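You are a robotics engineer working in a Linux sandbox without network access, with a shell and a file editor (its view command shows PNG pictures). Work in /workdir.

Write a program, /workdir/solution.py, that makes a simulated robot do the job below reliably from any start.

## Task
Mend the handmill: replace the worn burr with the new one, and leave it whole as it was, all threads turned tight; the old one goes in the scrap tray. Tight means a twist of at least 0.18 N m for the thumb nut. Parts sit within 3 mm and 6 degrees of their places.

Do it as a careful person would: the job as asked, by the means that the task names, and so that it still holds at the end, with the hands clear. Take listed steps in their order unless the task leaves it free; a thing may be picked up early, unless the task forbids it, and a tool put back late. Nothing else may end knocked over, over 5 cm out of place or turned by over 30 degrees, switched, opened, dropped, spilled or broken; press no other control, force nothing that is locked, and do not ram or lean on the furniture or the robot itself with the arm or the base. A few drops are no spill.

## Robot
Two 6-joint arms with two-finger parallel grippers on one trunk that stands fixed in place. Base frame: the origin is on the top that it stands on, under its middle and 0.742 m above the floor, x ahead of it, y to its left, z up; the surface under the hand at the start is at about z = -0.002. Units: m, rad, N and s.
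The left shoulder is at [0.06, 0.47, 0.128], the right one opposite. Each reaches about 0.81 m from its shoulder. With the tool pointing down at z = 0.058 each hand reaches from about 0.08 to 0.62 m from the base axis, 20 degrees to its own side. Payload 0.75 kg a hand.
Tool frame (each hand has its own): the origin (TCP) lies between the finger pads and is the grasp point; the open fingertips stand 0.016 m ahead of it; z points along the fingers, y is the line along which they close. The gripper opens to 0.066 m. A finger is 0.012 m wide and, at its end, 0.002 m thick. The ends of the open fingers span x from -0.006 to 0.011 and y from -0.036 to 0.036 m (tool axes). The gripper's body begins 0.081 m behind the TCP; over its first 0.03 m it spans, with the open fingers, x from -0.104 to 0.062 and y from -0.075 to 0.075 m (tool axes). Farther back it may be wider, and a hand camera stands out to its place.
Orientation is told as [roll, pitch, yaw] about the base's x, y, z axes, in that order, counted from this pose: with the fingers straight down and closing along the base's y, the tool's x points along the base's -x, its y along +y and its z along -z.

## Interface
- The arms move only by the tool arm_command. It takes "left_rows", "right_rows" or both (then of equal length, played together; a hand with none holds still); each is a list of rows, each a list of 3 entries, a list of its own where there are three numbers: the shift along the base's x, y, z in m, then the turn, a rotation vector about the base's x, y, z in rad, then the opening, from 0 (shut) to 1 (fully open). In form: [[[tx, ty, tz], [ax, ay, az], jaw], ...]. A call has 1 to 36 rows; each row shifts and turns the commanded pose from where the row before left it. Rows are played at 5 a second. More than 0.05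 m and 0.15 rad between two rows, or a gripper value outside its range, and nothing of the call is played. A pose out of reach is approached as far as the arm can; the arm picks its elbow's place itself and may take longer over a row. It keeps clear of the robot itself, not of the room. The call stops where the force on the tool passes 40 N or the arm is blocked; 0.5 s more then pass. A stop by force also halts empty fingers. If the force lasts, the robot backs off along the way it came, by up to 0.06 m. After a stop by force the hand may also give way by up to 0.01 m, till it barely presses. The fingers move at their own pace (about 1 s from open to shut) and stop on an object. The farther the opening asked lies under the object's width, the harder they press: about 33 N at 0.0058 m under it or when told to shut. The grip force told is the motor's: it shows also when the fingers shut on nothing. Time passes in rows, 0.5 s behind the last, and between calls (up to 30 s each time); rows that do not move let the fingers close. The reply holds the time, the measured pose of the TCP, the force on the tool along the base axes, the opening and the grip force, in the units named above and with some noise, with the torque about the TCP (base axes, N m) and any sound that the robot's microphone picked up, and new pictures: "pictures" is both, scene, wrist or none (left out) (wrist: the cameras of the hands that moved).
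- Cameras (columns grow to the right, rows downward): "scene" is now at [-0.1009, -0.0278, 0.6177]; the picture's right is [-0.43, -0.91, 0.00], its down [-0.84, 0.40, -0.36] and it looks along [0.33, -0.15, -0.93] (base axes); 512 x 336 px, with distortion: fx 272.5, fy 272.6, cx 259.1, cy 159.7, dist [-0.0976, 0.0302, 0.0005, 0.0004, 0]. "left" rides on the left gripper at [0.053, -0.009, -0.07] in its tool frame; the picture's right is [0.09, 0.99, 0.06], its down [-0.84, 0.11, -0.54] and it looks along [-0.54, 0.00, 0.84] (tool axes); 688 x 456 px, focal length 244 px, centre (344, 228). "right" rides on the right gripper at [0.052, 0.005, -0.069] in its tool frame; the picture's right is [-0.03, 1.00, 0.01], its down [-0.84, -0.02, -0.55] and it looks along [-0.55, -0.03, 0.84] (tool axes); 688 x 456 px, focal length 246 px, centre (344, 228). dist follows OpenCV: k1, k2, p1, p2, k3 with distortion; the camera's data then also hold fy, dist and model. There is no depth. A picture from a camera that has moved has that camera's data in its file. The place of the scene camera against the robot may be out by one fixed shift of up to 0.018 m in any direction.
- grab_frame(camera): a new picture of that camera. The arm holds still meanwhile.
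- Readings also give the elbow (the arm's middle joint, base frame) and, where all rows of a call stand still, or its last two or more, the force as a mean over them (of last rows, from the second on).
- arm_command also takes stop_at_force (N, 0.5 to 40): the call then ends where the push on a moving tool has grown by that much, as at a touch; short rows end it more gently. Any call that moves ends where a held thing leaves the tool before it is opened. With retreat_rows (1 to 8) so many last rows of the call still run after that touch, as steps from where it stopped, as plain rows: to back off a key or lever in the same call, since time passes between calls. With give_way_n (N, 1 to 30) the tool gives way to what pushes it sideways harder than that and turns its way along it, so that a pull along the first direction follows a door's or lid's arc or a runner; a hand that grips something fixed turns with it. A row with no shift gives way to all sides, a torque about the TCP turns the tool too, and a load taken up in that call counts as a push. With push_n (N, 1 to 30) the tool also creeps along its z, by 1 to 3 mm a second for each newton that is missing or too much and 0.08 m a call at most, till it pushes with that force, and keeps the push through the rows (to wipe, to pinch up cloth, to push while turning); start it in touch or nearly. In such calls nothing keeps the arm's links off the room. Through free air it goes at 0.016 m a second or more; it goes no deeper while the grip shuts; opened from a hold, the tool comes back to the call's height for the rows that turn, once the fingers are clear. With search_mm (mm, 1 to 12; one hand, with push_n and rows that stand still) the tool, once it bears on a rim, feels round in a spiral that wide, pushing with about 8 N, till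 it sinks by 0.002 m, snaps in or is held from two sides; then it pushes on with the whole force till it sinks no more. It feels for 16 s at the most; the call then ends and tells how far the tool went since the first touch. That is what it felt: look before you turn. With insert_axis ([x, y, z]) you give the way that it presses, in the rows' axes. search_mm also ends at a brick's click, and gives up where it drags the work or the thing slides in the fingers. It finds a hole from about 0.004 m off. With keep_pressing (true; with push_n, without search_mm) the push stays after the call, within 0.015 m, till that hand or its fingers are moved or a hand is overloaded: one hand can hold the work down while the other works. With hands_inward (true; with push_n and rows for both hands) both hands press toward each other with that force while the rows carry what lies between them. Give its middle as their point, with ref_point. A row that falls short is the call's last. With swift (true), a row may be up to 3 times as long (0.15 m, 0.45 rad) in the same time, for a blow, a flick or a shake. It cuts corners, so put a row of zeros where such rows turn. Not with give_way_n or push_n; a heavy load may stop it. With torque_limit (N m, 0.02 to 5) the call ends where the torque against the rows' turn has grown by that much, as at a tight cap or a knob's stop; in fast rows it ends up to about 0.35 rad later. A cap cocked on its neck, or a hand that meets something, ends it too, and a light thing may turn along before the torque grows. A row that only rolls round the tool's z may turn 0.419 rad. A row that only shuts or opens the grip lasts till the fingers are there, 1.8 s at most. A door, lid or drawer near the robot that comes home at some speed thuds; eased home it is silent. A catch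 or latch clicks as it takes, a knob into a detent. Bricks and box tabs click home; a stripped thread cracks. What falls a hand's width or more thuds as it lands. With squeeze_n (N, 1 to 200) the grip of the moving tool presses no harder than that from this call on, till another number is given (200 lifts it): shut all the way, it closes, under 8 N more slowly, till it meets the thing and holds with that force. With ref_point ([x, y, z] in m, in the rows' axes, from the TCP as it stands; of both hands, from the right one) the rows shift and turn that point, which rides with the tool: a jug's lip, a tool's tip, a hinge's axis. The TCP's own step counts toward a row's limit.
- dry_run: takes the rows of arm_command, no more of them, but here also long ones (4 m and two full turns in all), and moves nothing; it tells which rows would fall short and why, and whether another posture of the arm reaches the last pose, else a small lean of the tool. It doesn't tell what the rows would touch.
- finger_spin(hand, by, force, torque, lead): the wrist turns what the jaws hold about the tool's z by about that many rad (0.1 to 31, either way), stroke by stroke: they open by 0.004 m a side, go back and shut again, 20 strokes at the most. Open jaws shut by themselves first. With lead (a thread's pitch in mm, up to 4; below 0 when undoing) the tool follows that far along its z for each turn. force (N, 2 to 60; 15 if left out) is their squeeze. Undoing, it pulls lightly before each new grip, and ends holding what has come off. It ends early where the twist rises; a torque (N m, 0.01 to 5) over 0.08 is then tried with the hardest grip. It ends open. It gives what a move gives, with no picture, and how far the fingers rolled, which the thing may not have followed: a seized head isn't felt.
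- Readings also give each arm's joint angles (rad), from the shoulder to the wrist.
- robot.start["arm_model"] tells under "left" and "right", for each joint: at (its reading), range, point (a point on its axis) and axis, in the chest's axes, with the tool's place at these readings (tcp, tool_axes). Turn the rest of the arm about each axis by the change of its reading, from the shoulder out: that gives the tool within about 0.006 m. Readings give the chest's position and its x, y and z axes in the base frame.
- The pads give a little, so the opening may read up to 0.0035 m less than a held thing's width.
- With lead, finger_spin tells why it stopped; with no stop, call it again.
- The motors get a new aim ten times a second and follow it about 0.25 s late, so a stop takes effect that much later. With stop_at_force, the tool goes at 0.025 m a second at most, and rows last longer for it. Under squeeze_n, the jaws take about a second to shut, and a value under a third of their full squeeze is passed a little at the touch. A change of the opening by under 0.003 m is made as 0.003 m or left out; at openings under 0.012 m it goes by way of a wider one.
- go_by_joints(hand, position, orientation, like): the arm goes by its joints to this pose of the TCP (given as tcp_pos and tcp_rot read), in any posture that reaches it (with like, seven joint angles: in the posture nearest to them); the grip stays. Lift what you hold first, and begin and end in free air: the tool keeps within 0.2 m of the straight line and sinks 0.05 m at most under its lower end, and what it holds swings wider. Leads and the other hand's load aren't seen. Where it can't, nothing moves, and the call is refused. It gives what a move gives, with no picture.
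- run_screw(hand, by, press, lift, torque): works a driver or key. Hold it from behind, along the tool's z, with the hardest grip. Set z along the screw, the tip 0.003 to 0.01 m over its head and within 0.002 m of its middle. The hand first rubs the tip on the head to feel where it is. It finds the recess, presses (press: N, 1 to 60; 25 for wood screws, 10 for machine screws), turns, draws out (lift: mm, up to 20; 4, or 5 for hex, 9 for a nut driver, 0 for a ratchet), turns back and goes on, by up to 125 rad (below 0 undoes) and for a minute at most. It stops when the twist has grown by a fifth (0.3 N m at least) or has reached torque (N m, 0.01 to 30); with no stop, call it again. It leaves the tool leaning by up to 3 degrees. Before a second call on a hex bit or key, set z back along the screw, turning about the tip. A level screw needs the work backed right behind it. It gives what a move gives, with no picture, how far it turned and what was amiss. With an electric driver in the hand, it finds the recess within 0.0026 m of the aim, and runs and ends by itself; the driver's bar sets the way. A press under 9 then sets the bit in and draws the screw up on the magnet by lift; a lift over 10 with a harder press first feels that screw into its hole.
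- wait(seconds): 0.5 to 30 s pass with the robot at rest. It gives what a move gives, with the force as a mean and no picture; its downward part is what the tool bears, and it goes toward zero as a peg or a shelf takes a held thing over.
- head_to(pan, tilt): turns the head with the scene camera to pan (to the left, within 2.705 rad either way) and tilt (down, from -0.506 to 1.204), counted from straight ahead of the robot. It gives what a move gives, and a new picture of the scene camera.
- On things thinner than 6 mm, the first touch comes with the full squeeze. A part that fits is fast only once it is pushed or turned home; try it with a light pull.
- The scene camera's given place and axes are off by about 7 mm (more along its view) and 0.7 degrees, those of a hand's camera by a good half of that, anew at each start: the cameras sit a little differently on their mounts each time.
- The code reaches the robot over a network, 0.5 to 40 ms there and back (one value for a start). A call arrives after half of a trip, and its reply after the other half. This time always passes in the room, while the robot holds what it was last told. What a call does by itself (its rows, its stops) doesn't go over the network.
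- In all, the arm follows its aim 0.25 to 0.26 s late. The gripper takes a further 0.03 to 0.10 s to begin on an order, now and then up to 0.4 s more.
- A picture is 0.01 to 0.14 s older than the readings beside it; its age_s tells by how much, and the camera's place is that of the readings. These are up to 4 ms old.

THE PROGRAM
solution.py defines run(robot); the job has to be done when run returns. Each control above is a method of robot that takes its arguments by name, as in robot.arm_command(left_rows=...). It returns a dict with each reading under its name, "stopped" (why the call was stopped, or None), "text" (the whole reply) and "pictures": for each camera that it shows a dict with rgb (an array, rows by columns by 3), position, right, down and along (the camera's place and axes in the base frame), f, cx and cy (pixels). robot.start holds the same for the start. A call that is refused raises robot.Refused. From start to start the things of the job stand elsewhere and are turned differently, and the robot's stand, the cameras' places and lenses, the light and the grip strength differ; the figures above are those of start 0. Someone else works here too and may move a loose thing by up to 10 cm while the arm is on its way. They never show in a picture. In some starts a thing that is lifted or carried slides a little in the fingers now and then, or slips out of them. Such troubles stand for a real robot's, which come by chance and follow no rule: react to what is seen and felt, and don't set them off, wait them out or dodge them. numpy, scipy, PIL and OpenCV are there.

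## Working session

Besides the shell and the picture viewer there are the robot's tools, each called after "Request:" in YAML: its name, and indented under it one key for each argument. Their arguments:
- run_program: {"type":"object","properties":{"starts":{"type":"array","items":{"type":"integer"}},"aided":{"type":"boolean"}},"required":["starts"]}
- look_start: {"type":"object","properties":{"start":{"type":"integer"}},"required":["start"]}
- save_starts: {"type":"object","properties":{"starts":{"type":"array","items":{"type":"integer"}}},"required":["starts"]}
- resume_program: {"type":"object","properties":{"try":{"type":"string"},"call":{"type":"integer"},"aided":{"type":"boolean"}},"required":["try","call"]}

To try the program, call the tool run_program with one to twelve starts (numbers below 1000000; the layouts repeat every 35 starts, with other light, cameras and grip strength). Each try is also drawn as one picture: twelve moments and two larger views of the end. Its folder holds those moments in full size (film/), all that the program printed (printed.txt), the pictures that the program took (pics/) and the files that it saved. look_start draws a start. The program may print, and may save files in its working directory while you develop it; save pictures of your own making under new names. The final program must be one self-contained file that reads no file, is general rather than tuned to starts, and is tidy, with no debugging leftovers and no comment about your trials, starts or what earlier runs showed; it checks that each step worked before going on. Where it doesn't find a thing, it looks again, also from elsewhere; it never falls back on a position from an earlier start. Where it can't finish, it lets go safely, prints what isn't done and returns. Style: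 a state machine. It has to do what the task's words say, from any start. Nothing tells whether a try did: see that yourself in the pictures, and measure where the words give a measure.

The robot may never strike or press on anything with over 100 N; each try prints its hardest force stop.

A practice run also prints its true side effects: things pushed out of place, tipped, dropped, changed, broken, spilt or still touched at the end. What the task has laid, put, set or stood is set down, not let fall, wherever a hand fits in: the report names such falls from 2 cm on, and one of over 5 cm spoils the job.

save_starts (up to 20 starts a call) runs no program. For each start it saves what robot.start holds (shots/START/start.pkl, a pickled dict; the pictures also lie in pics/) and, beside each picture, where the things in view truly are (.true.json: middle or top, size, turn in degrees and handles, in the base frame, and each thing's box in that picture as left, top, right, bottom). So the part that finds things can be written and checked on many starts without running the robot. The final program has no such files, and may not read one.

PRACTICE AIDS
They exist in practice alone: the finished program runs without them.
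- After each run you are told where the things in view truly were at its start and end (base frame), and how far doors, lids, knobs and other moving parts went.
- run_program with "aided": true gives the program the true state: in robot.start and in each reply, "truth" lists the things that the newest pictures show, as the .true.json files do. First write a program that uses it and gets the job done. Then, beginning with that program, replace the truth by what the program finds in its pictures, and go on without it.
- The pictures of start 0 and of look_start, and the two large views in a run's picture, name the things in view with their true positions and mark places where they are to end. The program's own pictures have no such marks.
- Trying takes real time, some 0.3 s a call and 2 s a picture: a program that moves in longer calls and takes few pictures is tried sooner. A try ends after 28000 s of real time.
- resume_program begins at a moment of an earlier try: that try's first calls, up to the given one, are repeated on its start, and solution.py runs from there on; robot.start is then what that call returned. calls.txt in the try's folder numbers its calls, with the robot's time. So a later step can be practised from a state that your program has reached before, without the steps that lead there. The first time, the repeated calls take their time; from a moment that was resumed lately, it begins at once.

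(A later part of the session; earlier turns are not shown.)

View /workdir/runs/089_start284/film.png

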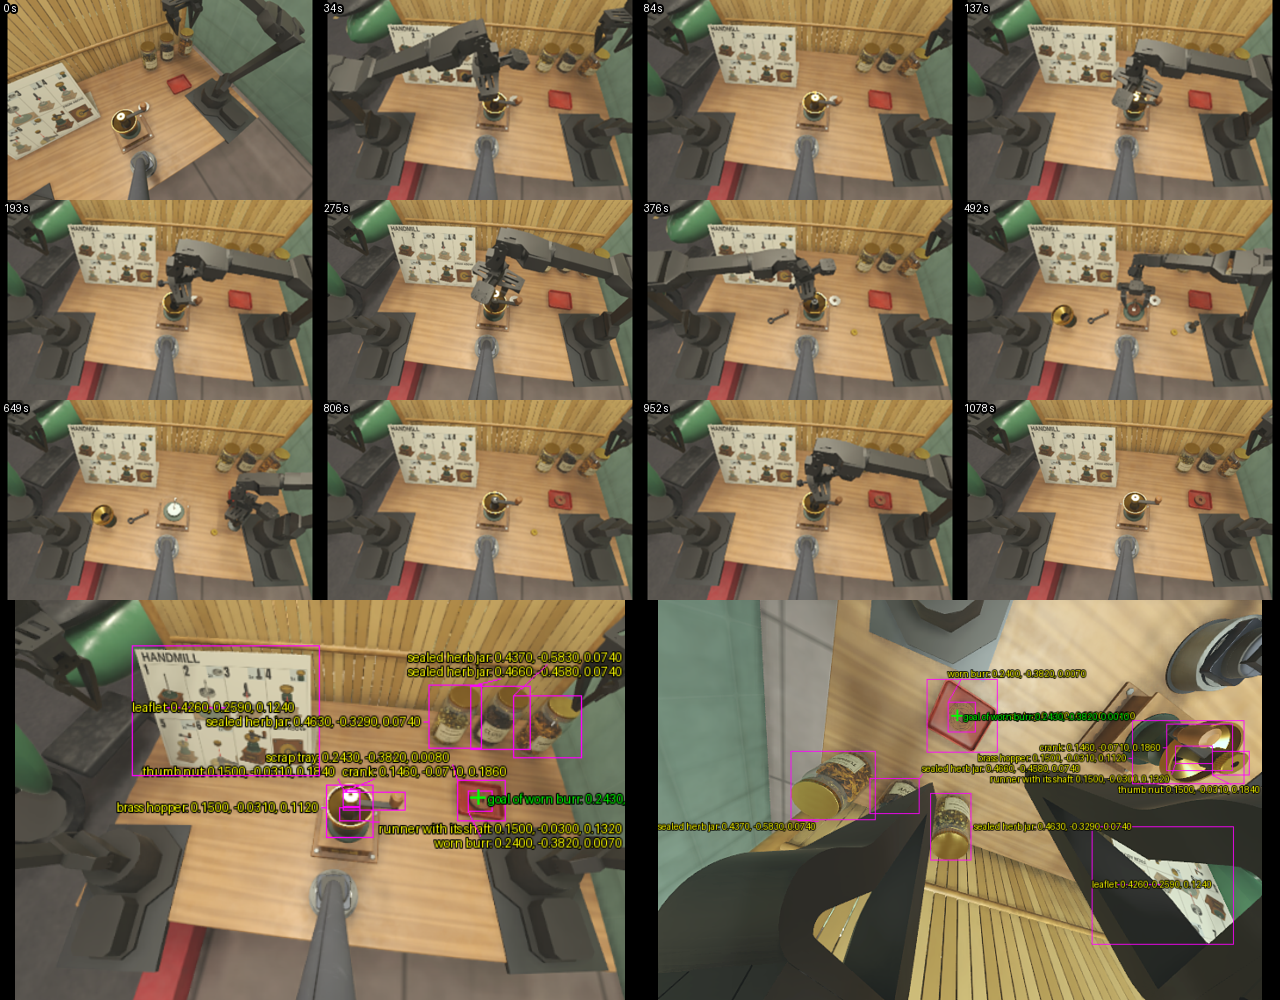

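```bash
cd /workdir; ls runs/089_start284 runs/089_start284/film; ls runs/089_start284/pics | grep png | wc -l
```

```text
runs/089_start284:
calls.txt
film
film.png
pics
printed.txt
solution.py

runs/089_start284/film:
00_0s.png
01_34s.png
02_84s.png
03_137s.png
04_193s.png
05_275s.png
06_376s.png
07_492s.png
08_649s.png
09_806s.png
10_952s.png
11_1078s.png
93
```

Request:
run_program:
  starts: [825,826,827,828,829,830,831,832,833,834,835,836]

```text
start 825: the program ran to its end; ended at 940 s after 529 calls; force stops 0; side effects: none; picture: runs/090_start825/film.png
truly, at the start (base frame, m): new burr middle [0.002, -0.337, 0.006], turned 106.0 degrees; runner with its shaft middle [0.136, 0.077, 0.134], turned -84.0 degrees; brass hopper middle [0.136, 0.077, 0.114], turned -84.0 degrees; crank middle [0.14, 0.036, 0.189], turned -84.0 degrees; thumb nut middle [0.136, 0.077, 0.187], turned -84.0 degrees; scrap tray top [0.243, -0.244, 0.003], turned -74.0 degrees; leaflet middle [0.365, 0.438, 0.131], turned -84.0 degrees; scrap tray middle [0.243, -0.244, 0.01], turned -74.0 degrees; sealed herb jar middle [0.506, -0.127, 0.071], turned -46.0 degrees; sealed herb jar middle [0.55, -0.254, 0.071], turned -79.0 degrees
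truly, at the end (base frame, m): runner with its shaft middle [0.136, 0.078, 0.134], turned -83.0 degrees; brass hopper middle [0.136, 0.076, 0.114], turned -85.0 degrees; crank middle [0.14, 0.037, 0.189], turned -84.0 degrees; thumb nut middle [0.136, 0.077, 0.187], turned 4.0 degrees; worn burr middle [0.242, -0.243, 0.01], turned -15.0 degrees; scrap tray top [0.243, -0.244, 0.003], turned -74.0 degrees; leaflet middle [0.365, 0.438, 0.131], turned -84.0 degrees; scrap tray middle [0.243, -0.244, 0.01], turned -74.0 degrees
Trouble: the right arm was held up: out of reach.
The thumb nut took a twist of 0.35 N m.
The handmill is mended.

start 826: the program ran to its end; ended at 864 s after 495 calls; force stops 0; side effects: none; picture: runs/090_start826/film.png
truly, at the start (base frame, m): new burr middle [0.186, -0.313, 0.0], turned -7.0 degrees; runner with its shaft middle [0.165, 0.049, 0.123], turned -86.0 degrees; brass hopper middle [0.165, 0.049, 0.104], turned -86.0 degrees; crank middle [0.168, 0.009, 0.172], turned -86.0 degrees; thumb nut middle [0.165, 0.049, 0.174], turned 160.0 degrees; scrap tray top [0.236, -0.172, -0.002], turned 83.0 degrees; leaflet middle [0.403, 0.293, 0.131], turned -70.0 degrees; scrap tray middle [0.236, -0.172, 0.005], turned 83.0 degrees; sealed herb jar middle [0.555, -0.297, 0.064], turned -96.0 degrees; sealed herb jar middle [0.558, -0.137, 0.064], turned -135.0 degrees; sealed herb jar middle [0.582, -0.453, 0.064], turned -17.0 degrees
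truly, at the end (base frame, m): runner with its shaft middle [0.165, 0.049, 0.123], turned -85.0 degrees; brass hopper middle [0.164, 0.049, 0.104], turned -87.0 degrees; crank middle [0.168, 0.01, 0.174], turned -87.0 degrees; thumb nut middle [0.165, 0.049, 0.172], turned 17.0 degrees; worn burr middle [0.236, -0.17, 0.004], turned 3.0 degrees; scrap tray top [0.236, -0.172, -0.002], turned 83.0 degrees; leaflet middle [0.403, 0.293, 0.131], turned -70.0 degrees; scrap tray middle [0.236, -0.172, 0.005], turned 83.0 degrees
The thumb nut took a twist of 0.33 N m.
The handmill is mended.

start 827: the program ran to its end; ended at 928 s after 518 calls; force stops 0; side effects: none; picture: runs/090_start827/film.png
truly, at the start (base frame, m): new burr middle [0.282, -0.25, 0.002], turned 72.0 degrees; runner with its shaft middle [0.196, 0.054, 0.132], turned -85.0 degrees; brass hopper middle [0.196, 0.054, 0.112], turned -85.0 degrees; crank middle [0.2, 0.013, 0.187], turned -85.0 degrees; thumb nut middle [0.196, 0.054, 0.184], turned -85.0 degrees; scrap tray top [0.333, -0.092, -0.001], turned 80.0 degrees; leaflet middle [0.462, 0.378, 0.131], turned -85.0 degrees; scrap tray middle [0.333, -0.092, 0.006], turned 80.0 degrees; sealed herb jar middle [0.599, -0.109, 0.069], turned -113.0 degrees
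truly, at the end (base frame, m): runner with its shaft middle [0.196, 0.053, 0.132], turned -83.0 degrees; brass hopper middle [0.195, 0.054, 0.112], turned -85.0 degrees; crank middle [0.2, 0.012, 0.186], turned -85.0 degrees; thumb nut middle [0.196, 0.054, 0.184], turned -110.0 degrees; worn burr middle [0.335, -0.092, 0.006], turned 16.0 degrees; scrap tray top [0.333, -0.092, -0.001], turned 80.0 degrees; leaflet middle [0.462, 0.378, 0.131], turned -85.0 degrees
Trouble: the thumb nut is not where it was.
The thumb nut took a twist of 0.33 N m.
The handmill is mended.

start 828: the program ran to its end; ended at 1029 s after 577 calls; force stops 0; side effects: none; picture: runs/090_start828/film.png
truly, at the start (base frame, m): new burr middle [0.161, -0.077, 0.003], turned 115.0 degrees; runner with its shaft middle [0.154, 0.065, 0.128], turned -96.0 degrees; brass hopper middle [0.154, 0.065, 0.108], turned -96.0 degrees; crank middle [0.149, 0.024, 0.178], turned -96.0 degrees; thumb nut middle [0.154, 0.065, 0.18], turned 22.0 degrees; scrap tray top [0.105, -0.28, 0.001], turned 98.0 degrees; leaflet middle [0.464, 0.226, 0.123], turned -88.0 degrees; sealed herb jar middle [0.483, -0.2, 0.067], turned -138.0 degrees; sealed herb jar middle [0.474, -0.315, 0.067], turned -74.0 degrees; scrap tray middle [0.105, -0.28, 0.007], turned 98.0 degrees; sealed herb jar middle [0.431, -0.425, 0.067], turned -99.0 degrees
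truly, at the end (base frame, m): runner with its shaft middle [0.153, 0.064, 0.128], turned -94.0 degrees; brass hopper middle [0.153, 0.064, 0.108], turned -96.0 degrees; crank middle [0.15, 0.025, 0.18], turned -96.0 degrees; thumb nut middle [0.154, 0.065, 0.178], turned -116.0 degrees; worn burr middle [0.109, -0.282, 0.007], turned 13.0 degrees; scrap tray top [0.105, -0.28, 0.001], turned 98.0 degrees; sealed herb jar middle [0.431, -0.425, 0.067], turned -99.0 degrees; scrap tray middle [0.105, -0.28, 0.007], turned 98.0 degrees; leaflet middle [0.464, 0.226, 0.123], turned -88.0 degrees; sealed herb jar middle [0.474, -0.315, 0.067], turned -74.0 degrees; sealed herb jar middle [0.483, -0.2, 0.067], turned -138.0 degrees
Trouble: the thumb nut slipped out of the fingers.
Trouble: the runner slipped out of the fingers.
The thumb nut took a twist of 0.32 N m.
The handmill is mended.

start 829: the program ran to its end; ended at 943 s after 528 calls; force stops 0; side effects: none; picture: runs/090_start829/film.png
truly, at the start (base frame, m): new burr middle [0.215, -0.184, 0.002], turned -81.0 degrees; runner with its shaft middle [0.154, 0.042, 0.137], turned -90.0 degrees; brass hopper middle [0.154, 0.042, 0.116], turned -90.0 degrees; crank middle [0.154, -0.002, 0.193], turned -90.0 degrees; thumb nut middle [0.154, 0.042, 0.192], turned 51.0 degrees; scrap tray top [0.046, -0.295, -0.001], turned -95.0 degrees; leaflet middle [0.351, 0.347, 0.121], turned -69.0 degrees; sealed herb jar middle [0.498, -0.183, 0.065], turned -152.0 degrees; sealed herb jar middle [0.491, -0.321, 0.065], turned -89.0 degrees; scrap tray middle [0.046, -0.295, 0.006], turned -95.0 degrees; sealed herb jar middle [0.504, -0.471, 0.065], turned -52.0 degrees
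truly, at the end (base frame, m): runner with its shaft middle [0.154, 0.041, 0.137], turned -89.0 degrees; brass hopper middle [0.154, 0.04, 0.116], turned -91.0 degrees; crank middle [0.154, -0.002, 0.194], turned -90.0 degrees; thumb nut middle [0.154, 0.042, 0.192], turned 145.0 degrees; worn burr middle [0.044, -0.296, 0.006], turned 150.0 degrees; scrap tray top [0.046, -0.295, -0.001], turned -95.0 degrees; leaflet middle [0.351, 0.347, 0.121], turned -69.0 degrees; scrap tray middle [0.046, -0.295, 0.006], turned -95.0 degrees; sealed herb jar middle [0.491, -0.321, 0.065], turned -89.0 degrees; sealed herb jar middle [0.504, -0.471, 0.065], turned -52.0 degrees
The thumb nut took a twist of 0.33 N m.
The handmill is mended.

start 830: the program ran to its end; ended at 937 s after 543 calls; force stops 0; side effects: none; picture: runs/090_start830/film.png
truly, at the start (base frame, m): new burr middle [0.118, -0.17, 0.0], turned 84.0 degrees; runner with its shaft middle [0.154, 0.054, 0.122], turned -95.0 degrees; brass hopper middle [0.154, 0.054, 0.103], turned -95.0 degrees; crank middle [0.151, 0.014, 0.173], turned -95.0 degrees; thumb nut middle [0.154, 0.054, 0.173], turned 56.0 degrees; scrap tray top [0.21, -0.354, -0.002], turned 76.0 degrees; leaflet middle [0.374, 0.325, 0.121], turned -110.0 degrees; sealed herb jar middle [0.471, -0.189, 0.063], turned -135.0 degrees; scrap tray middle [0.21, -0.354, 0.004], turned 76.0 degrees; sealed herb jar middle [0.501, -0.347, 0.063], turned -90.0 degrees; sealed herb jar middle [0.46, -0.455, 0.063], turned -90.0 degrees
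truly, at the end (base frame, m): runner with its shaft middle [0.155, 0.054, 0.122], turned -93.0 degrees; brass hopper middle [0.154, 0.052, 0.103], turned -96.0 degrees; crank middle [0.152, 0.015, 0.174], turned -94.0 degrees; thumb nut middle [0.154, 0.054, 0.172], turned -146.0 degrees; worn burr middle [0.208, -0.352, 0.004], turned -44.0 degrees; scrap tray top [0.21, -0.353, -0.002], turned 76.0 degrees; leaflet middle [0.374, 0.325, 0.121], turned -110.0 degrees; scrap tray middle [0.21, -0.353, 0.004], turned 76.0 degrees; sealed herb jar middle [0.46, -0.455, 0.063], turned -90.0 degrees; sealed herb jar middle [0.501, -0.347, 0.063], turned -90.0 degrees; sealed herb jar middle [0.471, -0.189, 0.063], turned -135.0 degrees
The thumb nut took a twist of 0.33 N m.
The handmill is mended.

start 831: the program ran to its end; ended at 1092 s after 606 calls; force stops 0; side effects: none; picture: runs/090_start831/film.png
truly, at the start (base frame, m): new burr middle [0.153, -0.072, 0.006], turned 84.0 degrees; runner with its shaft middle [0.157, 0.058, 0.128], turned -92.0 degrees; brass hopper middle [0.157, 0.058, 0.109], turned -92.0 degrees; crank middle [0.156, 0.017, 0.177], turned -92.0 degrees; thumb nut middle [0.157, 0.058, 0.18], turned -149.0 degrees; scrap tray top [0.215, -0.344, 0.004], turned -119.0 degrees; leaflet middle [0.407, 0.367, 0.136], turned -77.0 degrees; sealed herb jar middle [0.54, -0.163, 0.072], turned -63.0 degrees; scrap tray middle [0.215, -0.344, 0.01], turned -119.0 degrees; sealed herb jar middle [0.522, -0.283, 0.072], turned -83.0 degrees
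truly, at the end (base frame, m): runner with its shaft middle [0.158, 0.058, 0.128], turned -92.0 degrees; brass hopper middle [0.157, 0.057, 0.109], turned -92.0 degrees; crank middle [0.156, 0.019, 0.18], turned -93.0 degrees; thumb nut middle [0.157, 0.058, 0.178], turned 155.0 degrees; worn burr middle [0.216, -0.346, 0.01], turned -14.0 degrees; scrap tray top [0.215, -0.344, 0.004], turned -119.0 degrees; leaflet middle [0.407, 0.367, 0.136], turned -77.0 degrees; scrap tray middle [0.215, -0.344, 0.01], turned -119.0 degrees; sealed herb jar middle [0.494, -0.41, 0.072], turned -66.0 degrees; sealed herb jar middle [0.522, -0.283, 0.072], turned -83.0 degrees
Trouble: the crank is not where it was.
Trouble: the crank has slid in the fingers.
Trouble: the thumb nut has not caught its thread.
The thumb nut took a twist of 0.34 N m.
The handmill is mended.

start 832: the program ran to its end; ended at 934 s after 527 calls; force stops 0; side effects: none; picture: runs/090_start832/film.png
truly, at the start (base frame, m): new burr middle [0.224, -0.129, 0.002], turned 10.0 degrees; runner with its shaft middle [0.188, 0.061, 0.129], turned -84.0 degrees; brass hopper middle [0.188, 0.061, 0.109], turned -84.0 degrees; crank middle [0.193, 0.019, 0.179], turned -84.0 degrees; thumb nut middle [0.188, 0.061, 0.182], turned -178.0 degrees; scrap tray top [0.121, -0.283, 0.0], turned -74.0 degrees; leaflet middle [0.475, 0.335, 0.132], turned -85.0 degrees; scrap tray middle [0.121, -0.283, 0.007], turned -74.0 degrees; sealed herb jar middle [0.584, -0.105, 0.068], turned -80.0 degrees; sealed herb jar middle [0.59, -0.306, 0.068], turned -115.0 degrees
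truly, at the end (base frame, m): runner with its shaft middle [0.188, 0.06, 0.129], turned -82.0 degrees; brass hopper middle [0.187, 0.06, 0.109], turned -85.0 degrees; crank middle [0.193, 0.02, 0.182], turned -83.0 degrees; thumb nut middle [0.188, 0.061, 0.18], turned -59.0 degrees; worn burr middle [0.122, -0.283, 0.006], turned 30.0 degrees; scrap tray top [0.121, -0.283, 0.0], turned -74.0 degrees; leaflet middle [0.475, 0.335, 0.132], turned -85.0 degrees; scrap tray middle [0.121, -0.283, 0.007], turned -74.0 degrees
The thumb nut took a twist of 0.32 N m.
The handmill is mended.

start 833: the program ran to its end; ended at 1118 s after 630 calls; force stops 0; side effects: none; picture: runs/090_start833/film.png
truly, at the start (base frame, m): new burr middle [-0.003, -0.319, 0.006], turned 125.0 degrees; runner with its shaft middle [0.127, 0.067, 0.14], turned -94.0 degrees; brass hopper middle [0.127, 0.067, 0.119], turned -94.0 degrees; crank middle [0.123, 0.024, 0.198], turned -94.0 degrees; thumb nut middle [0.127, 0.067, 0.195], turned -94.0 degrees; scrap tray top [0.186, -0.096, 0.003], turned 177.0 degrees; leaflet middle [0.358, 0.31, 0.141], turned -99.0 degrees; sealed herb jar middle [0.465, -0.196, 0.075], turned -105.0 degrees; scrap tray middle [0.186, -0.096, 0.01], turned 177.0 degrees; sealed herb jar middle [0.431, -0.324, 0.075], turned -67.0 degrees
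truly, at the end (base frame, m): runner with its shaft middle [0.127, 0.066, 0.14], turned -93.0 degrees; brass hopper middle [0.128, 0.066, 0.119], turned -95.0 degrees; crank middle [0.123, 0.023, 0.197], turned -95.0 degrees; thumb nut middle [0.127, 0.067, 0.195], turned -9.0 degrees; worn burr middle [0.184, -0.093, 0.01], turned -91.0 degrees; scrap tray top [0.186, -0.096, 0.003], turned 177.0 degrees; leaflet middle [0.358, 0.31, 0.141], turned -99.0 degrees; sealed herb jar middle [0.431, -0.324, 0.075], turned -67.0 degrees; sealed herb jar middle [0.417, -0.481, 0.075], turned -113.0 degrees; sealed herb jar middle [0.465, -0.196, 0.075], turned -105.0 degrees
The thumb nut took a twist of 0.32 N m.
The handmill is mended.

start 834: the program ran to its end; ended at 1065 s after 598 calls; force stops 0; side effects: none; picture: runs/090_start834/film.png
truly, at the start (base frame, m): new burr middle [0.364, -0.06, 0.0], turned -128.0 degrees; runner with its shaft middle [0.173, 0.051, 0.127], turned -85.0 degrees; brass hopper middle [0.173, 0.051, 0.107], turned -85.0 degrees; crank middle [0.177, 0.009, 0.177], turned -85.0 degrees; thumb nut middle [0.173, 0.051, 0.181], turned -86.0 degrees; scrap tray top [0.245, -0.353, -0.002], turned -58.0 degrees; leaflet middle [0.405, 0.323, 0.129], turned -83.0 degrees; sealed herb jar middle [0.557, -0.138, 0.066], turned -62.0 degrees; scrap tray middle [0.245, -0.353, 0.005], turned -58.0 degrees; sealed herb jar middle [0.567, -0.3, 0.066], turned -59.0 degrees
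truly, at the end (base frame, m): runner with its shaft middle [0.173, 0.051, 0.127], turned -84.0 degrees; brass hopper middle [0.173, 0.051, 0.107], turned -86.0 degrees; crank middle [0.176, 0.011, 0.18], turned -86.0 degrees; thumb nut middle [0.173, 0.051, 0.178], turned -95.0 degrees; worn burr middle [0.249, -0.353, 0.004], turned -166.0 degrees; scrap tray top [0.245, -0.354, -0.002], turned -59.0 degrees; leaflet middle [0.405, 0.323, 0.129], turned -83.0 degrees; scrap tray middle [0.245, -0.354, 0.005], turned -59.0 degrees
Trouble: the runner has slid in the fingers.
Trouble: the worn burr slipped out of the fingers.
The thumb nut took a twist of 0.32 N m.
The handmill is mended.

start 835: the program ran to its end; ended at 995 s after 567 calls; force stops 0; side effects: none; picture: runs/090_start835/film.png
truly, at the start (base frame, m): new burr middle [0.352, -0.332, 0.002], turned -47.0 degrees; runner with its shaft middle [0.197, 0.021, 0.123], turned -95.0 degrees; brass hopper middle [0.197, 0.021, 0.104], turned -95.0 degrees; crank middle [0.194, -0.018, 0.174], turned -95.0 degrees; thumb nut middle [0.197, 0.021, 0.172], turned -95.0 degrees; scrap tray top [0.024, -0.301, 0.0], turned -83.0 degrees; sealed herb jar middle [0.49, -0.383, 0.068], turned -135.0 degrees; sealed herb jar middle [0.543, -0.24, 0.068], turned -49.0 degrees; leaflet middle [0.513, 0.22, 0.121], turned -97.0 degrees; scrap tray middle [0.024, -0.301, 0.007], turned -83.0 degrees; sealed herb jar middle [0.503, -0.511, 0.068], turned -101.0 degrees
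truly, at the end (base frame, m): runner with its shaft middle [0.197, 0.021, 0.123], turned -93.0 degrees; brass hopper middle [0.197, 0.02, 0.104], turned -96.0 degrees; crank middle [0.194, -0.018, 0.174], turned -95.0 degrees; thumb nut middle [0.197, 0.021, 0.172], turned 102.0 degrees; worn burr middle [0.027, -0.303, 0.006], turned 152.0 degrees; scrap tray top [0.024, -0.301, 0.0], turned -83.0 degrees; sealed herb jar middle [0.49, -0.383, 0.068], turned -135.0 degrees; scrap tray middle [0.024, -0.301, 0.007], turned -83.0 degrees; sealed herb jar middle [0.503, -0.511, 0.068], turned -101.0 degrees; leaflet middle [0.513, 0.22, 0.121], turned -97.0 degrees
The thumb nut took a twist of 0.33 N m.
The handmill is mended.

start 836: the program ran to its end; ended at 963 s after 535 calls; force stops 0; side effects: none; picture: runs/090_start836/film.png
truly, at the start (base frame, m): new burr middle [0.211, -0.099, -0.003], turned -126.0 degrees; runner with its shaft middle [0.175, 0.076, 0.117], turned -95.0 degrees; brass hopper middle [0.175, 0.076, 0.099], turned -95.0 degrees; crank middle [0.172, 0.038, 0.168], turned -95.0 degrees; thumb nut middle [0.175, 0.076, 0.166], turned -95.0 degrees; scrap tray top [0.206, -0.319, -0.005], turned 135.0 degrees; sealed herb jar middle [0.487, -0.206, 0.067], turned -96.0 degrees; sealed herb jar middle [0.521, -0.326, 0.067], turned -90.0 degrees; scrap tray middle [0.206, -0.319, 0.002], turned 135.0 degrees; leaflet middle [0.433, 0.334, 0.122], turned -85.0 degrees; sealed herb jar middle [0.455, -0.457, 0.067], turned -74.0 degrees
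truly, at the end (base frame, m): runner with its shaft middle [0.175, 0.077, 0.117], turned -94.0 degrees; brass hopper middle [0.176, 0.076, 0.099], turned -95.0 degrees; crank middle [0.173, 0.039, 0.168], turned -94.0 degrees; thumb nut middle [0.175, 0.076, 0.166], turned -161.0 degrees; worn burr middle [0.208, -0.313, 0.001], turned 16.0 degrees; scrap tray top [0.207, -0.314, -0.005], turned 136.0 degrees; leaflet middle [0.433, 0.334, 0.122], turned -85.0 degrees; scrap tray middle [0.207, -0.314, 0.002], turned 136.0 degrees; sealed herb jar middle [0.455, -0.457, 0.067], turned -74.0 degrees; sealed herb jar middle [0.521, -0.326, 0.067], turned -90.0 degrees; sealed herb jar middle [0.487, -0.206, 0.067], turned -96.0 degrees
The thumb nut took a twist of 0.34 N m.
The handmill is mended.
```

```bash
cd /workdir; cmp solution.py /tmp/mend_089.py
```

```text
(no output)
```

Request:
run_program:
  starts: [837,838,839,840,841,842,843,845,846,847,848,849]

```text
start 837: the program ran to its end; ended at 1385 s after 784 calls; force stops 0; side effects: none; picture: runs/091_start837/film.png
truly, at the start (base frame, m): new burr middle [0.225, -0.12, 0.005], turned 163.0 degrees; runner with its shaft middle [0.145, 0.074, 0.137], turned -92.0 degrees; brass hopper middle [0.145, 0.074, 0.116], turned -92.0 degrees; crank middle [0.143, 0.03, 0.189], turned -92.0 degrees; thumb nut middle [0.145, 0.074, 0.192], turned 177.0 degrees; scrap tray top [0.015, -0.265, 0.003], turned -80.0 degrees; sealed herb jar middle [0.45, -0.196, 0.074], turned -61.0 degrees; leaflet middle [0.408, 0.374, 0.142], turned -91.0 degrees; sealed herb jar middle [0.483, -0.312, 0.074], turned -70.0 degrees; scrap tray middle [0.015, -0.265, 0.009], turned -80.0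 degrees
truly, at the end (base frame, m): runner with its shaft middle [0.145, 0.074, 0.137], turned -91.0 degrees; brass hopper middle [0.144, 0.074, 0.116], turned -93.0 degrees; crank middle [0.144, 0.032, 0.192], turned -92.0 degrees; thumb nut middle [0.145, 0.074, 0.19], turned -61.0 degrees; worn burr middle [0.017, -0.265, 0.009], turned -180.0 degrees; scrap tray top [0.015, -0.265, 0.003], turned -80.0 degrees; leaflet middle [0.408, 0.374, 0.142], turned -91.0 degrees; sealed herb jar middle [0.483, -0.312, 0.074], turned -70.0 degrees; sealed herb jar middle [0.45, -0.196, 0.074], turned -61.0 degrees; sealed herb jar middle [0.511, -0.453, 0.074], turned -14.0 degrees; scrap tray middle [0.015, -0.265, 0.009], turned -80.0 degrees
Trouble: the crank does not sit on the shaft.
Trouble: the crank has slid in the fingers.
Trouble: the crank does not sit on the shaft.
Trouble: the crank slipped out of the fingers.
Trouble: the crank does not sit on the shaft.
The thumb nut took a twist of 0.33 N m.
The handmill is mended.

start 838: the program ran to its end; ended at 1052 s after 580 calls; force stops 0; side effects: none; picture: runs/091_start838/film.png
truly, at the start (base frame, m): new burr middle [0.222, -0.186, 0.006], turned 136.0 degrees; runner with its shaft middle [0.151, 0.06, 0.133], turned -91.0 degrees; brass hopper middle [0.151, 0.06, 0.113], turned -91.0 degrees; crank middle [0.15, 0.019, 0.186], turned -91.0 degrees; thumb nut middle [0.151, 0.06, 0.185], turned 62.0 degrees; scrap tray top [0.085, -0.206, 0.003], turned -82.0 degrees; leaflet middle [0.469, 0.29, 0.132], turned -89.0 degrees; sealed herb jar middle [0.486, -0.194, 0.077], turned -124.0 degrees; scrap tray middle [0.085, -0.206, 0.01], turned -82.0 degrees; sealed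 herb jar middle [0.475, -0.315, 0.077], turned -90.0 degrees
truly, at the end (base frame, m): runner with its shaft middle [0.151, 0.059, 0.133], turned -89.0 degrees; brass hopper middle [0.151, 0.059, 0.113], turned -92.0 degrees; crank middle [0.151, 0.019, 0.187], turned -90.0 degrees; thumb nut middle [0.151, 0.06, 0.185], turned -56.0 degrees; worn burr middle [0.083, -0.207, 0.01], turned 178.0 degrees; scrap tray top [0.085, -0.206, 0.003], turned -82.0 degrees; leaflet middle [0.469, 0.29, 0.132], turned -89.0 degrees; sealed herb jar middle [0.475, -0.315, 0.077], turned -90.0 degrees; sealed herb jar middle [0.506, -0.437, 0.077], turned -75.0 degrees; scrap tray middle [0.085, -0.206, 0.01], turned -82.0 degrees; sealed herb jar middle [0.486, -0.194, 0.077], turned -124.0 degrees
Trouble: the crank has slid in the fingers.
Trouble: the crank slipped out of the fingers.
Trouble: the new burr is not where it was.
The thumb nut took a twist of 0.36 N m.
The handmill is mended.

start 839: the program ran to its end; ended at 937 s after 509 calls; force stops 0; side effects: none; picture: runs/091_start839/film.png
truly, at the start (base frame, m): new burr middle [0.263, -0.246, 0.005], turned 168.0 degrees; runner with its shaft middle [0.172, 0.05, 0.138], turned -91.0 degrees; brass hopper middle [0.172, 0.05, 0.117], turned -91.0 degrees; crank middle [0.171, 0.007, 0.193], turned -91.0 degrees; thumb nut middle [0.172, 0.05, 0.193], turned 89.0 degrees; scrap tray top [0.139, -0.307, 0.002], turned -108.0 degrees; leaflet middle [0.389, 0.265, 0.122], turned -73.0 degrees; sealed herb jar middle [0.481, -0.346, 0.073], turned -32.0 degrees; scrap tray middle [0.139, -0.307, 0.008], turned -108.0 degrees; sealed herb jar middle [0.533, -0.173, 0.073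], turned -116.0 degrees; sealed herb jar middle [0.498, -0.489, 0.073], turned -62.0 degrees
truly, at the end (base frame, m): runner with its shaft middle [0.172, 0.05, 0.138], turned -90.0 degrees; brass hopper middle [0.172, 0.049, 0.117], turned -91.0 degrees; crank middle [0.172, 0.008, 0.194], turned -91.0 degrees; thumb nut middle [0.172, 0.05, 0.192], turned 157.0 degrees; worn burr middle [0.141, -0.308, 0.008], turned 0.0 degrees; scrap tray top [0.139, -0.307, 0.002], turned -108.0 degrees; leaflet middle [0.389, 0.265, 0.122], turned -73.0 degrees; scrap tray middle [0.139, -0.307, 0.008], turned -108.0 degrees; sealed herb jar middle [0.481, -0.346, 0.073], turned -32.0 degrees; sealed herb jar middle [0.498, -0.489, 0.073], turned -62.0 degrees
The thumb nut took a twist of 0.34 N m.
The handmill is mended.

start 840: the program ran to its end; ended at 2164 s after 636 calls; force stops 0; side effects: none; picture: runs/091_start840/film.png
truly, at the start (base frame, m): new burr middle [0.119, -0.178, 0.005], turned -20.0 degrees; runner with its shaft middle [0.205, 0.031, 0.129], turned -94.0 degrees; brass hopper middle [0.205, 0.031, 0.11], turned -94.0 degrees; crank middle [0.203, -0.01, 0.18], turned -94.0 degrees; thumb nut middle [0.205, 0.031, 0.181], turned -42.0 degrees; scrap tray top [0.039, -0.295, 0.002], turned -98.0 degrees; sealed herb jar middle [0.525, -0.231, 0.072], turned -132.0 degrees; leaflet middle [0.471, 0.281, 0.127], turned -105.0 degrees; sealed herb jar middle [0.537, -0.362, 0.072], turned -65.0 degrees; sealed herb jar middle [0.536, -0.525, 0.072], turned -113.0 degrees; scrap tray middle [0.039, -0.295, 0.009], turned -98.0 degrees
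truly, at the end (base frame, m): new burr middle [0.119, -0.178, 0.005], turned -20.0 degrees; runner with its shaft middle [0.42, 0.081, 0.018], turned 123.0 degrees; brass hopper middle [0.125, 0.268, 0.04], turned -101.0 degrees; crank middle [0.233, 0.191, 0.021], turned -42.0 degrees; thumb nut middle [0.132, 0.167, 0.006], turned -145.0 degrees; worn burr middle [0.205, 0.031, 0.081], turned -92.0 degrees; scrap tray top [0.039, -0.295, 0.002], turned -98.0 degrees; leaflet middle [0.471, 0.281, 0.127], turned -105.0 degrees; scrap tray middle [0.039, -0.295, 0.009], turned -98.0 degrees; sealed herb jar middle [0.537, -0.362, 0.072], turned -65.0 degrees; sealed herb jar middle [0.525, -0.231, 0.072], turned -132.0 degrees; sealed herb jar middle [0.536, -0.525, 0.072], turned -113.0 degrees
Trouble: the runner slipped out of the fingers.
Trouble: the runner is not to be seen.
Trouble: the runner is not to be seen.
Trouble: the runner is not to be seen.
Trouble: the runner is not to be seen.
Trouble: the runner is not to be seen.
Trouble: the runner is not to be seen.
Trouble: the runner is not to be seen.
Trouble: the runner is not to be seen.
Not done: putting the runner on the table; it is not found.
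Not done: putting the worn burr in the scrap tray; it is on the mill.
Not done: putting the new burr on the mill; it is on the table.
Not done: putting the runner on the mill; it is not found.
Not done: putting the hopper on the mill; it is on the table.
Not done: putting the crank on the mill; it is on the table.
Not done: putting the thumb nut on the mill; it is on the table.

start 841: the program ran to its end; ended at 1197 s after 698 calls; force stops 0; side effects: none; picture: runs/091_start841/film.png
truly, at the start (base frame, m): new burr middle [0.355, -0.324, 0.004], turned -52.0 degrees; runner with its shaft middle [0.149, 0.002, 0.125], turned -83.0 degrees; brass hopper middle [0.149, 0.002, 0.106], turned -83.0 degrees; crank middle [0.154, -0.036, 0.176], turned -83.0 degrees; thumb nut middle [0.149, 0.002, 0.174], turned -83.0 degrees; scrap tray top [0.248, -0.15, 0.001], turned 95.0 degrees; leaflet middle [0.347, 0.38, 0.124], turned -72.0 degrees; sealed herb jar middle [0.511, -0.354, 0.07], turned -41.0 degrees; scrap tray middle [0.248, -0.15, 0.008], turned 95.0 degrees; sealed herb jar middle [0.544, -0.17, 0.07], turned -96.0 degrees; sealed herb jar middle [0.561, -0.497, 0.07], turned -56.0 degrees
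truly, at the end (base frame, m): runner with its shaft middle [0.149, 0.002, 0.125], turned -172.0 degrees; brass hopper middle [0.148, 0.002, 0.106], turned -83.0 degrees; crank middle [0.153, -0.037, 0.176], turned -84.0 degrees; thumb nut middle [0.149, 0.002, 0.174], turned -52.0 degrees; worn burr middle [0.247, -0.151, 0.007], turned -60.0 degrees; scrap tray top [0.248, -0.15, 0.001], turned 95.0 degrees; leaflet middle [0.347, 0.38, 0.124], turned -72.0 degrees; sealed herb jar middle [0.511, -0.354, 0.07], turned -41.0 degrees; scrap tray middle [0.248, -0.15, 0.008], turned 95.0 degrees
Trouble: the runner has slid in the fingers.
Trouble: the runner is not on its seat.
Trouble: the runner is not on its seat.
The thumb nut took a twist of 0.32 N m.
The handmill is mended.

start 842: the program ran to its end; ended at 1033 s after 568 calls; force stops 0; side effects: none; picture: runs/091_start842/film.png
truly, at the start (base frame, m): new burr middle [0.135, -0.15, 0.003], turned -140.0 degrees; runner with its shaft middle [0.122, 0.082, 0.124], turned -91.0 degrees; brass hopper middle [0.122, 0.082, 0.105], turned -91.0 degrees; crank middle [0.121, 0.042, 0.174], turned -91.0 degrees; thumb nut middle [0.122, 0.082, 0.174], turned 164.0 degrees; scrap tray top [0.01, -0.249, 0.001], turned -86.0 degrees; sealed herb jar middle [0.473, -0.173, 0.069], turned -133.0 degrees; leaflet middle [0.419, 0.331, 0.136], turned -102.0 degrees; sealed herb jar middle [0.493, -0.297, 0.069], turned -86.0 degrees; scrap tray middle [0.01, -0.249, 0.007], turned -86.0 degrees
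truly, at the end (base frame, m): runner with its shaft middle [0.122, 0.082, 0.124], turned -90.0 degrees; brass hopper middle [0.122, 0.082, 0.105], turned -91.0 degrees; crank middle [0.121, 0.044, 0.175], turned -91.0 degrees; thumb nut middle [0.122, 0.082, 0.173], turned 5.0 degrees; worn burr middle [0.01, -0.246, 0.007], turned 149.0 degrees; scrap tray top [0.01, -0.25, 0.001], turned -85.0 degrees; leaflet middle [0.419, 0.331, 0.136], turned -102.0 degrees; sealed herb jar middle [0.467, -0.439, 0.069], turned -101.0 degrees; sealed herb jar middle [0.493, -0.297, 0.069], turned -86.0 degrees; sealed herb jar middle [0.473, -0.173, 0.069], turned -133.0 degrees; scrap tray middle [0.01, -0.25, 0.007], turned -85.0 degrees
Trouble: the new burr is not where it was.
The thumb nut took a twist of 0.33 N m.
The handmill is mended.

start 843: the program ran to its end; ended at 1006 s after 581 calls; force stops 0; side effects: none; picture: runs/091_start843/film.png
truly, at the start (base frame, m): new burr middle [0.22, -0.175, 0.005], turned 123.0 degrees; runner with its shaft middle [0.172, 0.054, 0.125], turned -85.0 degrees; brass hopper middle [0.172, 0.054, 0.106], turned -85.0 degrees; crank middle [0.175, 0.016, 0.176], turned -85.0 degrees; thumb nut middle [0.172, 0.054, 0.174], turned -85.0 degrees; scrap tray top [0.063, -0.291, 0.002], turned -95.0 degrees; leaflet middle [0.351, 0.312, 0.14], turned -81.0 degrees; scrap tray middle [0.063, -0.291, 0.009], turned -95.0 degrees; sealed herb jar middle [0.581, -0.284, 0.073], turned -80.0 degrees; sealed herb jar middle [0.581, -0.134, 0.073], turned -47.0 degrees; sealed herb jar middle [0.577, -0.408, 0.073], turned -34.0 degrees
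truly, at the end (base frame, m): runner with its shaft middle [0.172, 0.054, 0.125], turned -85.0 degrees; brass hopper middle [0.172, 0.054, 0.106], turned -86.0 degrees; crank middle [0.174, 0.016, 0.176], turned -86.0 degrees; thumb nut middle [0.172, 0.054, 0.174], turned -55.0 degrees; worn burr middle [0.064, -0.293, 0.008], turned 151.0 degrees; scrap tray top [0.063, -0.291, 0.002], turned -95.0 degrees; leaflet middle [0.351, 0.312, 0.14], turned -81.0 degrees; scrap tray middle [0.063, -0.291, 0.009], turned -95.0 degrees
Trouble: the runner has slid in the fingers.
Trouble: the crank slipped out of the fingers.
The thumb nut took a twist of 0.32 N m.
The handmill is mended.

start 845: the program ran to its end; ended at 1016 s after 566 calls; force stops 0; side effects: none; picture: runs/091_start845/film.png
truly, at the start (base frame, m): new burr middle [0.148, -0.167, 0.005], turned 56.0 degrees; runner with its shaft middle [0.2, 0.046, 0.127], turned -94.0 degrees; brass hopper middle [0.2, 0.046, 0.108], turned -94.0 degrees; crank middle [0.197, 0.007, 0.179], turned -94.0 degrees; thumb nut middle [0.2, 0.046, 0.176], turned -94.0 degrees; scrap tray top [0.076, -0.285, 0.003], turned -89.0 degrees; sealed herb jar middle [0.527, -0.231, 0.07], turned -117.0 degrees; leaflet middle [0.469, 0.243, 0.14], turned -77.0 degrees; sealed herb jar middle [0.51, -0.351, 0.07], turned -49.0 degrees; scrap tray middle [0.076, -0.285, 0.01], turned -89.0 degrees; sealed herb jar middle [0.508, -0.472, 0.07], turned -106.0 degrees
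truly, at the end (base frame, m): runner with its shaft middle [0.2, 0.045, 0.127], turned -92.0 degrees; brass hopper middle [0.2, 0.045, 0.108], turned -94.0 degrees; crank middle [0.198, 0.007, 0.178], turned -94.0 degrees; thumb nut middle [0.2, 0.046, 0.176], turned -10.0 degrees; worn burr middle [0.076, -0.285, 0.009], turned 46.0 degrees; scrap tray top [0.076, -0.285, 0.003], turned -89.0 degrees; leaflet middle [0.469, 0.243, 0.14], turned -77.0 degrees; scrap tray middle [0.076, -0.285, 0.01], turned -89.0 degrees; sealed herb jar middle [0.51, -0.351, 0.07], turned -49.0 degrees; sealed herb jar middle [0.508, -0.472, 0.07], turned -106.0 degrees; sealed herb jar middle [0.527, -0.231, 0.07], turned -117.0 degrees
Trouble: the hopper is not where it was.
The thumb nut took a twist of 0.32 N m.
The handmill is mended.

start 846: the program ran to its end; ended at 997 s after 565 calls; force stops 0; side effects: none; picture: runs/091_start846/film.png
truly, at the start (base frame, m): new burr middle [0.164, -0.35, -0.001], turned 33.0 degrees; runner with its shaft middle [0.138, 0.082, 0.123], turned -86.0 degrees; brass hopper middle [0.138, 0.082, 0.104], turned -86.0 degrees; crank middle [0.141, 0.041, 0.173], turned -86.0 degrees; thumb nut middle [0.138, 0.082, 0.175], turned 106.0 degrees; scrap tray top [0.226, -0.162, -0.004], turned 126.0 degrees; leaflet middle [0.337, 0.392, 0.128], turned -90.0 degrees; scrap tray middle [0.226, -0.162, 0.003], turned 126.0 degrees; sealed herb jar middle [0.51, -0.259, 0.068], turned -79.0 degrees; sealed herb jar middle [0.521, -0.115, 0.068], turned -54.0 degrees; sealed herb jar middle [0.532, -0.391, 0.068], turned -70.0 degrees
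truly, at the end (base frame, m): runner with its shaft middle [0.138, 0.081, 0.123], turned -84.0 degrees; brass hopper middle [0.137, 0.08, 0.104], turned -87.0 degrees; crank middle [0.141, 0.042, 0.175], turned -86.0 degrees; thumb nut middle [0.138, 0.082, 0.173], turned 61.0 degrees; worn burr middle [0.228, -0.165, 0.003], turned 15.0 degrees; scrap tray top [0.226, -0.162, -0.004], turned 126.0 degrees; leaflet middle [0.337, 0.392, 0.128], turned -90.0 degrees; scrap tray middle [0.226, -0.162, 0.003], turned 126.0 degrees; sealed herb jar middle [0.532, -0.391, 0.068], turned -70.0 degrees; sealed herb jar middle [0.51, -0.259, 0.068], turned -79.0 degrees
The thumb nut took a twist of 0.32 N m.
The handmill is mended.

start 847: the program ran to its end; ended at 999 s after 553 calls; force stops 0; side effects: none; picture: runs/091_start847/film.png
truly, at the start (base frame, m): new burr middle [0.176, -0.15, -0.002], turned 157.0 degrees; runner with its shaft middle [0.199, 0.039, 0.122], turned -95.0 degrees; brass hopper middle [0.199, 0.039, 0.102], turned -95.0 degrees; crank middle [0.196, -0.001, 0.172], turned -95.0 degrees; thumb nut middle [0.199, 0.039, 0.173], turned -23.0 degrees; scrap tray top [0.122, -0.304, -0.004], turned 169.0 degrees; leaflet middle [0.462, 0.359, 0.13], turned -105.0 degrees; sealed herb jar middle [0.519, -0.224, 0.063], turned -68.0 degrees; sealed herb jar middle [0.545, -0.363, 0.063], turned -90.0 degrees; scrap tray middle [0.122, -0.304, 0.003], turned 169.0 degrees; sealed herb jar middle [0.537, -0.508, 0.063], turned -110.0 degrees
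truly, at the end (base frame, m): runner with its shaft middle [0.2, 0.04, 0.122], turned -94.0 degrees; brass hopper middle [0.199, 0.038, 0.102], turned -96.0 degrees; crank middle [0.197, 0.001, 0.174], turned -94.0 degrees; thumb nut middle [0.199, 0.039, 0.172], turned -61.0 degrees; worn burr middle [0.127, -0.297, 0.002], turned 119.0 degrees; scrap tray top [0.125, -0.301, -0.004], turned 168.0 degrees; leaflet middle [0.462, 0.359, 0.13], turned -105.0 degrees; scrap tray middle [0.125, -0.301, 0.003], turned 168.0 degrees; sealed herb jar middle [0.545, -0.363, 0.063], turned -90.0 degrees
Trouble: the hopper has slid in the fingers.
The thumb nut took a twist of 0.35 N m.
The handmill is mended.

start 848: the program ran to its end; ended at 945 s after 550 calls; force stops 0; side effects: none; picture: runs/091_start848/film.png
truly, at the start (base frame, m): new burr middle [0.268, -0.23, 0.0], turned 1.0 degrees; runner with its shaft middle [0.159, 0.011, 0.129], turned -86.0 degrees; brass hopper middle [0.159, 0.011, 0.109], turned -86.0 degrees; crank middle [0.161, -0.03, 0.184], turned -86.0 degrees; thumb nut middle [0.159, 0.011, 0.181], turned -86.0 degrees; scrap tray top [0.098, -0.28, -0.002], turned -19.0 degrees; leaflet middle [0.362, 0.355, 0.133], turned -72.0 degrees; sealed herb jar middle [0.516, -0.177, 0.067], turned -77.0 degrees; sealed herb jar middle [0.563, -0.332, 0.067], turned -81.0 degrees; scrap tray middle [0.098, -0.28, 0.005], turned -19.0 degrees; sealed herb jar middle [0.566, -0.471, 0.067], turned -100.0 degrees
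truly, at the end (base frame, m): runner with its shaft middle [0.159, 0.01, 0.129], turned -84.0 degrees; brass hopper middle [0.159, 0.011, 0.109], turned -87.0 degrees; crank middle [0.162, -0.031, 0.183], turned -86.0 degrees; thumb nut middle [0.159, 0.011, 0.181], turned 2.0 degrees; worn burr middle [0.099, -0.284, 0.004], turned 44.0 degrees; scrap tray top [0.098, -0.28, -0.002], turned -19.0 degrees; leaflet middle [0.362, 0.355, 0.133], turned -72.0 degrees; scrap tray middle [0.098, -0.28, 0.005], turned -19.0 degrees
The thumb nut took a twist of 0.32 N m.
The handmill is mended.

start 849: the program ran to its end; ended at 1011 s after 534 calls; force stops 0; side effects: none; picture: runs/091_start849/film.png
truly, at the start (base frame, m): new burr middle [0.041, -0.261, 0.003], turned 120.0 degrees; runner with its shaft middle [0.187, 0.062, 0.125], turned -87.0 degrees; brass hopper middle [0.187, 0.062, 0.106], turned -87.0 degrees; crank middle [0.189, 0.022, 0.176], turned -87.0 degrees; thumb nut middle [0.187, 0.062, 0.176], turned -128.0 degrees; scrap tray top [0.205, -0.163, 0.0], turned 175.0 degrees; scrap tray middle [0.205, -0.163, 0.007], turned 175.0 degrees; leaflet middle [0.482, 0.288, 0.121], turned -91.0 degrees; sealed herb jar middle [0.545, -0.15, 0.069], turned -97.0 degrees; sealed herb jar middle [0.547, -0.288, 0.069], turned -78.0 degrees
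truly, at the end (base frame, m): runner with its shaft middle [0.188, 0.062, 0.125], turned -86.0 degrees; brass hopper middle [0.188, 0.061, 0.106], turned -88.0 degrees; crank middle [0.19, 0.023, 0.177], turned -87.0 degrees; thumb nut middle [0.187, 0.062, 0.175], turned 163.0 degrees; worn burr middle [0.205, -0.164, 0.007], turned 120.0 degrees; scrap tray top [0.205, -0.163, 0.0], turned 175.0 degrees; leaflet middle [0.482, 0.288, 0.121], turned -91.0 degrees; scrap tray middle [0.205, -0.163, 0.007], turned 175.0 degrees; sealed herb jar middle [0.548, -0.447, 0.069], turned -18.0 degrees; sealed herb jar middle [0.547, -0.288, 0.069], turned -78.0 degrees
Trouble: the thumb nut is not where it was.
The thumb nut took a twist of 0.39 N m.
The handmill is mended.
```

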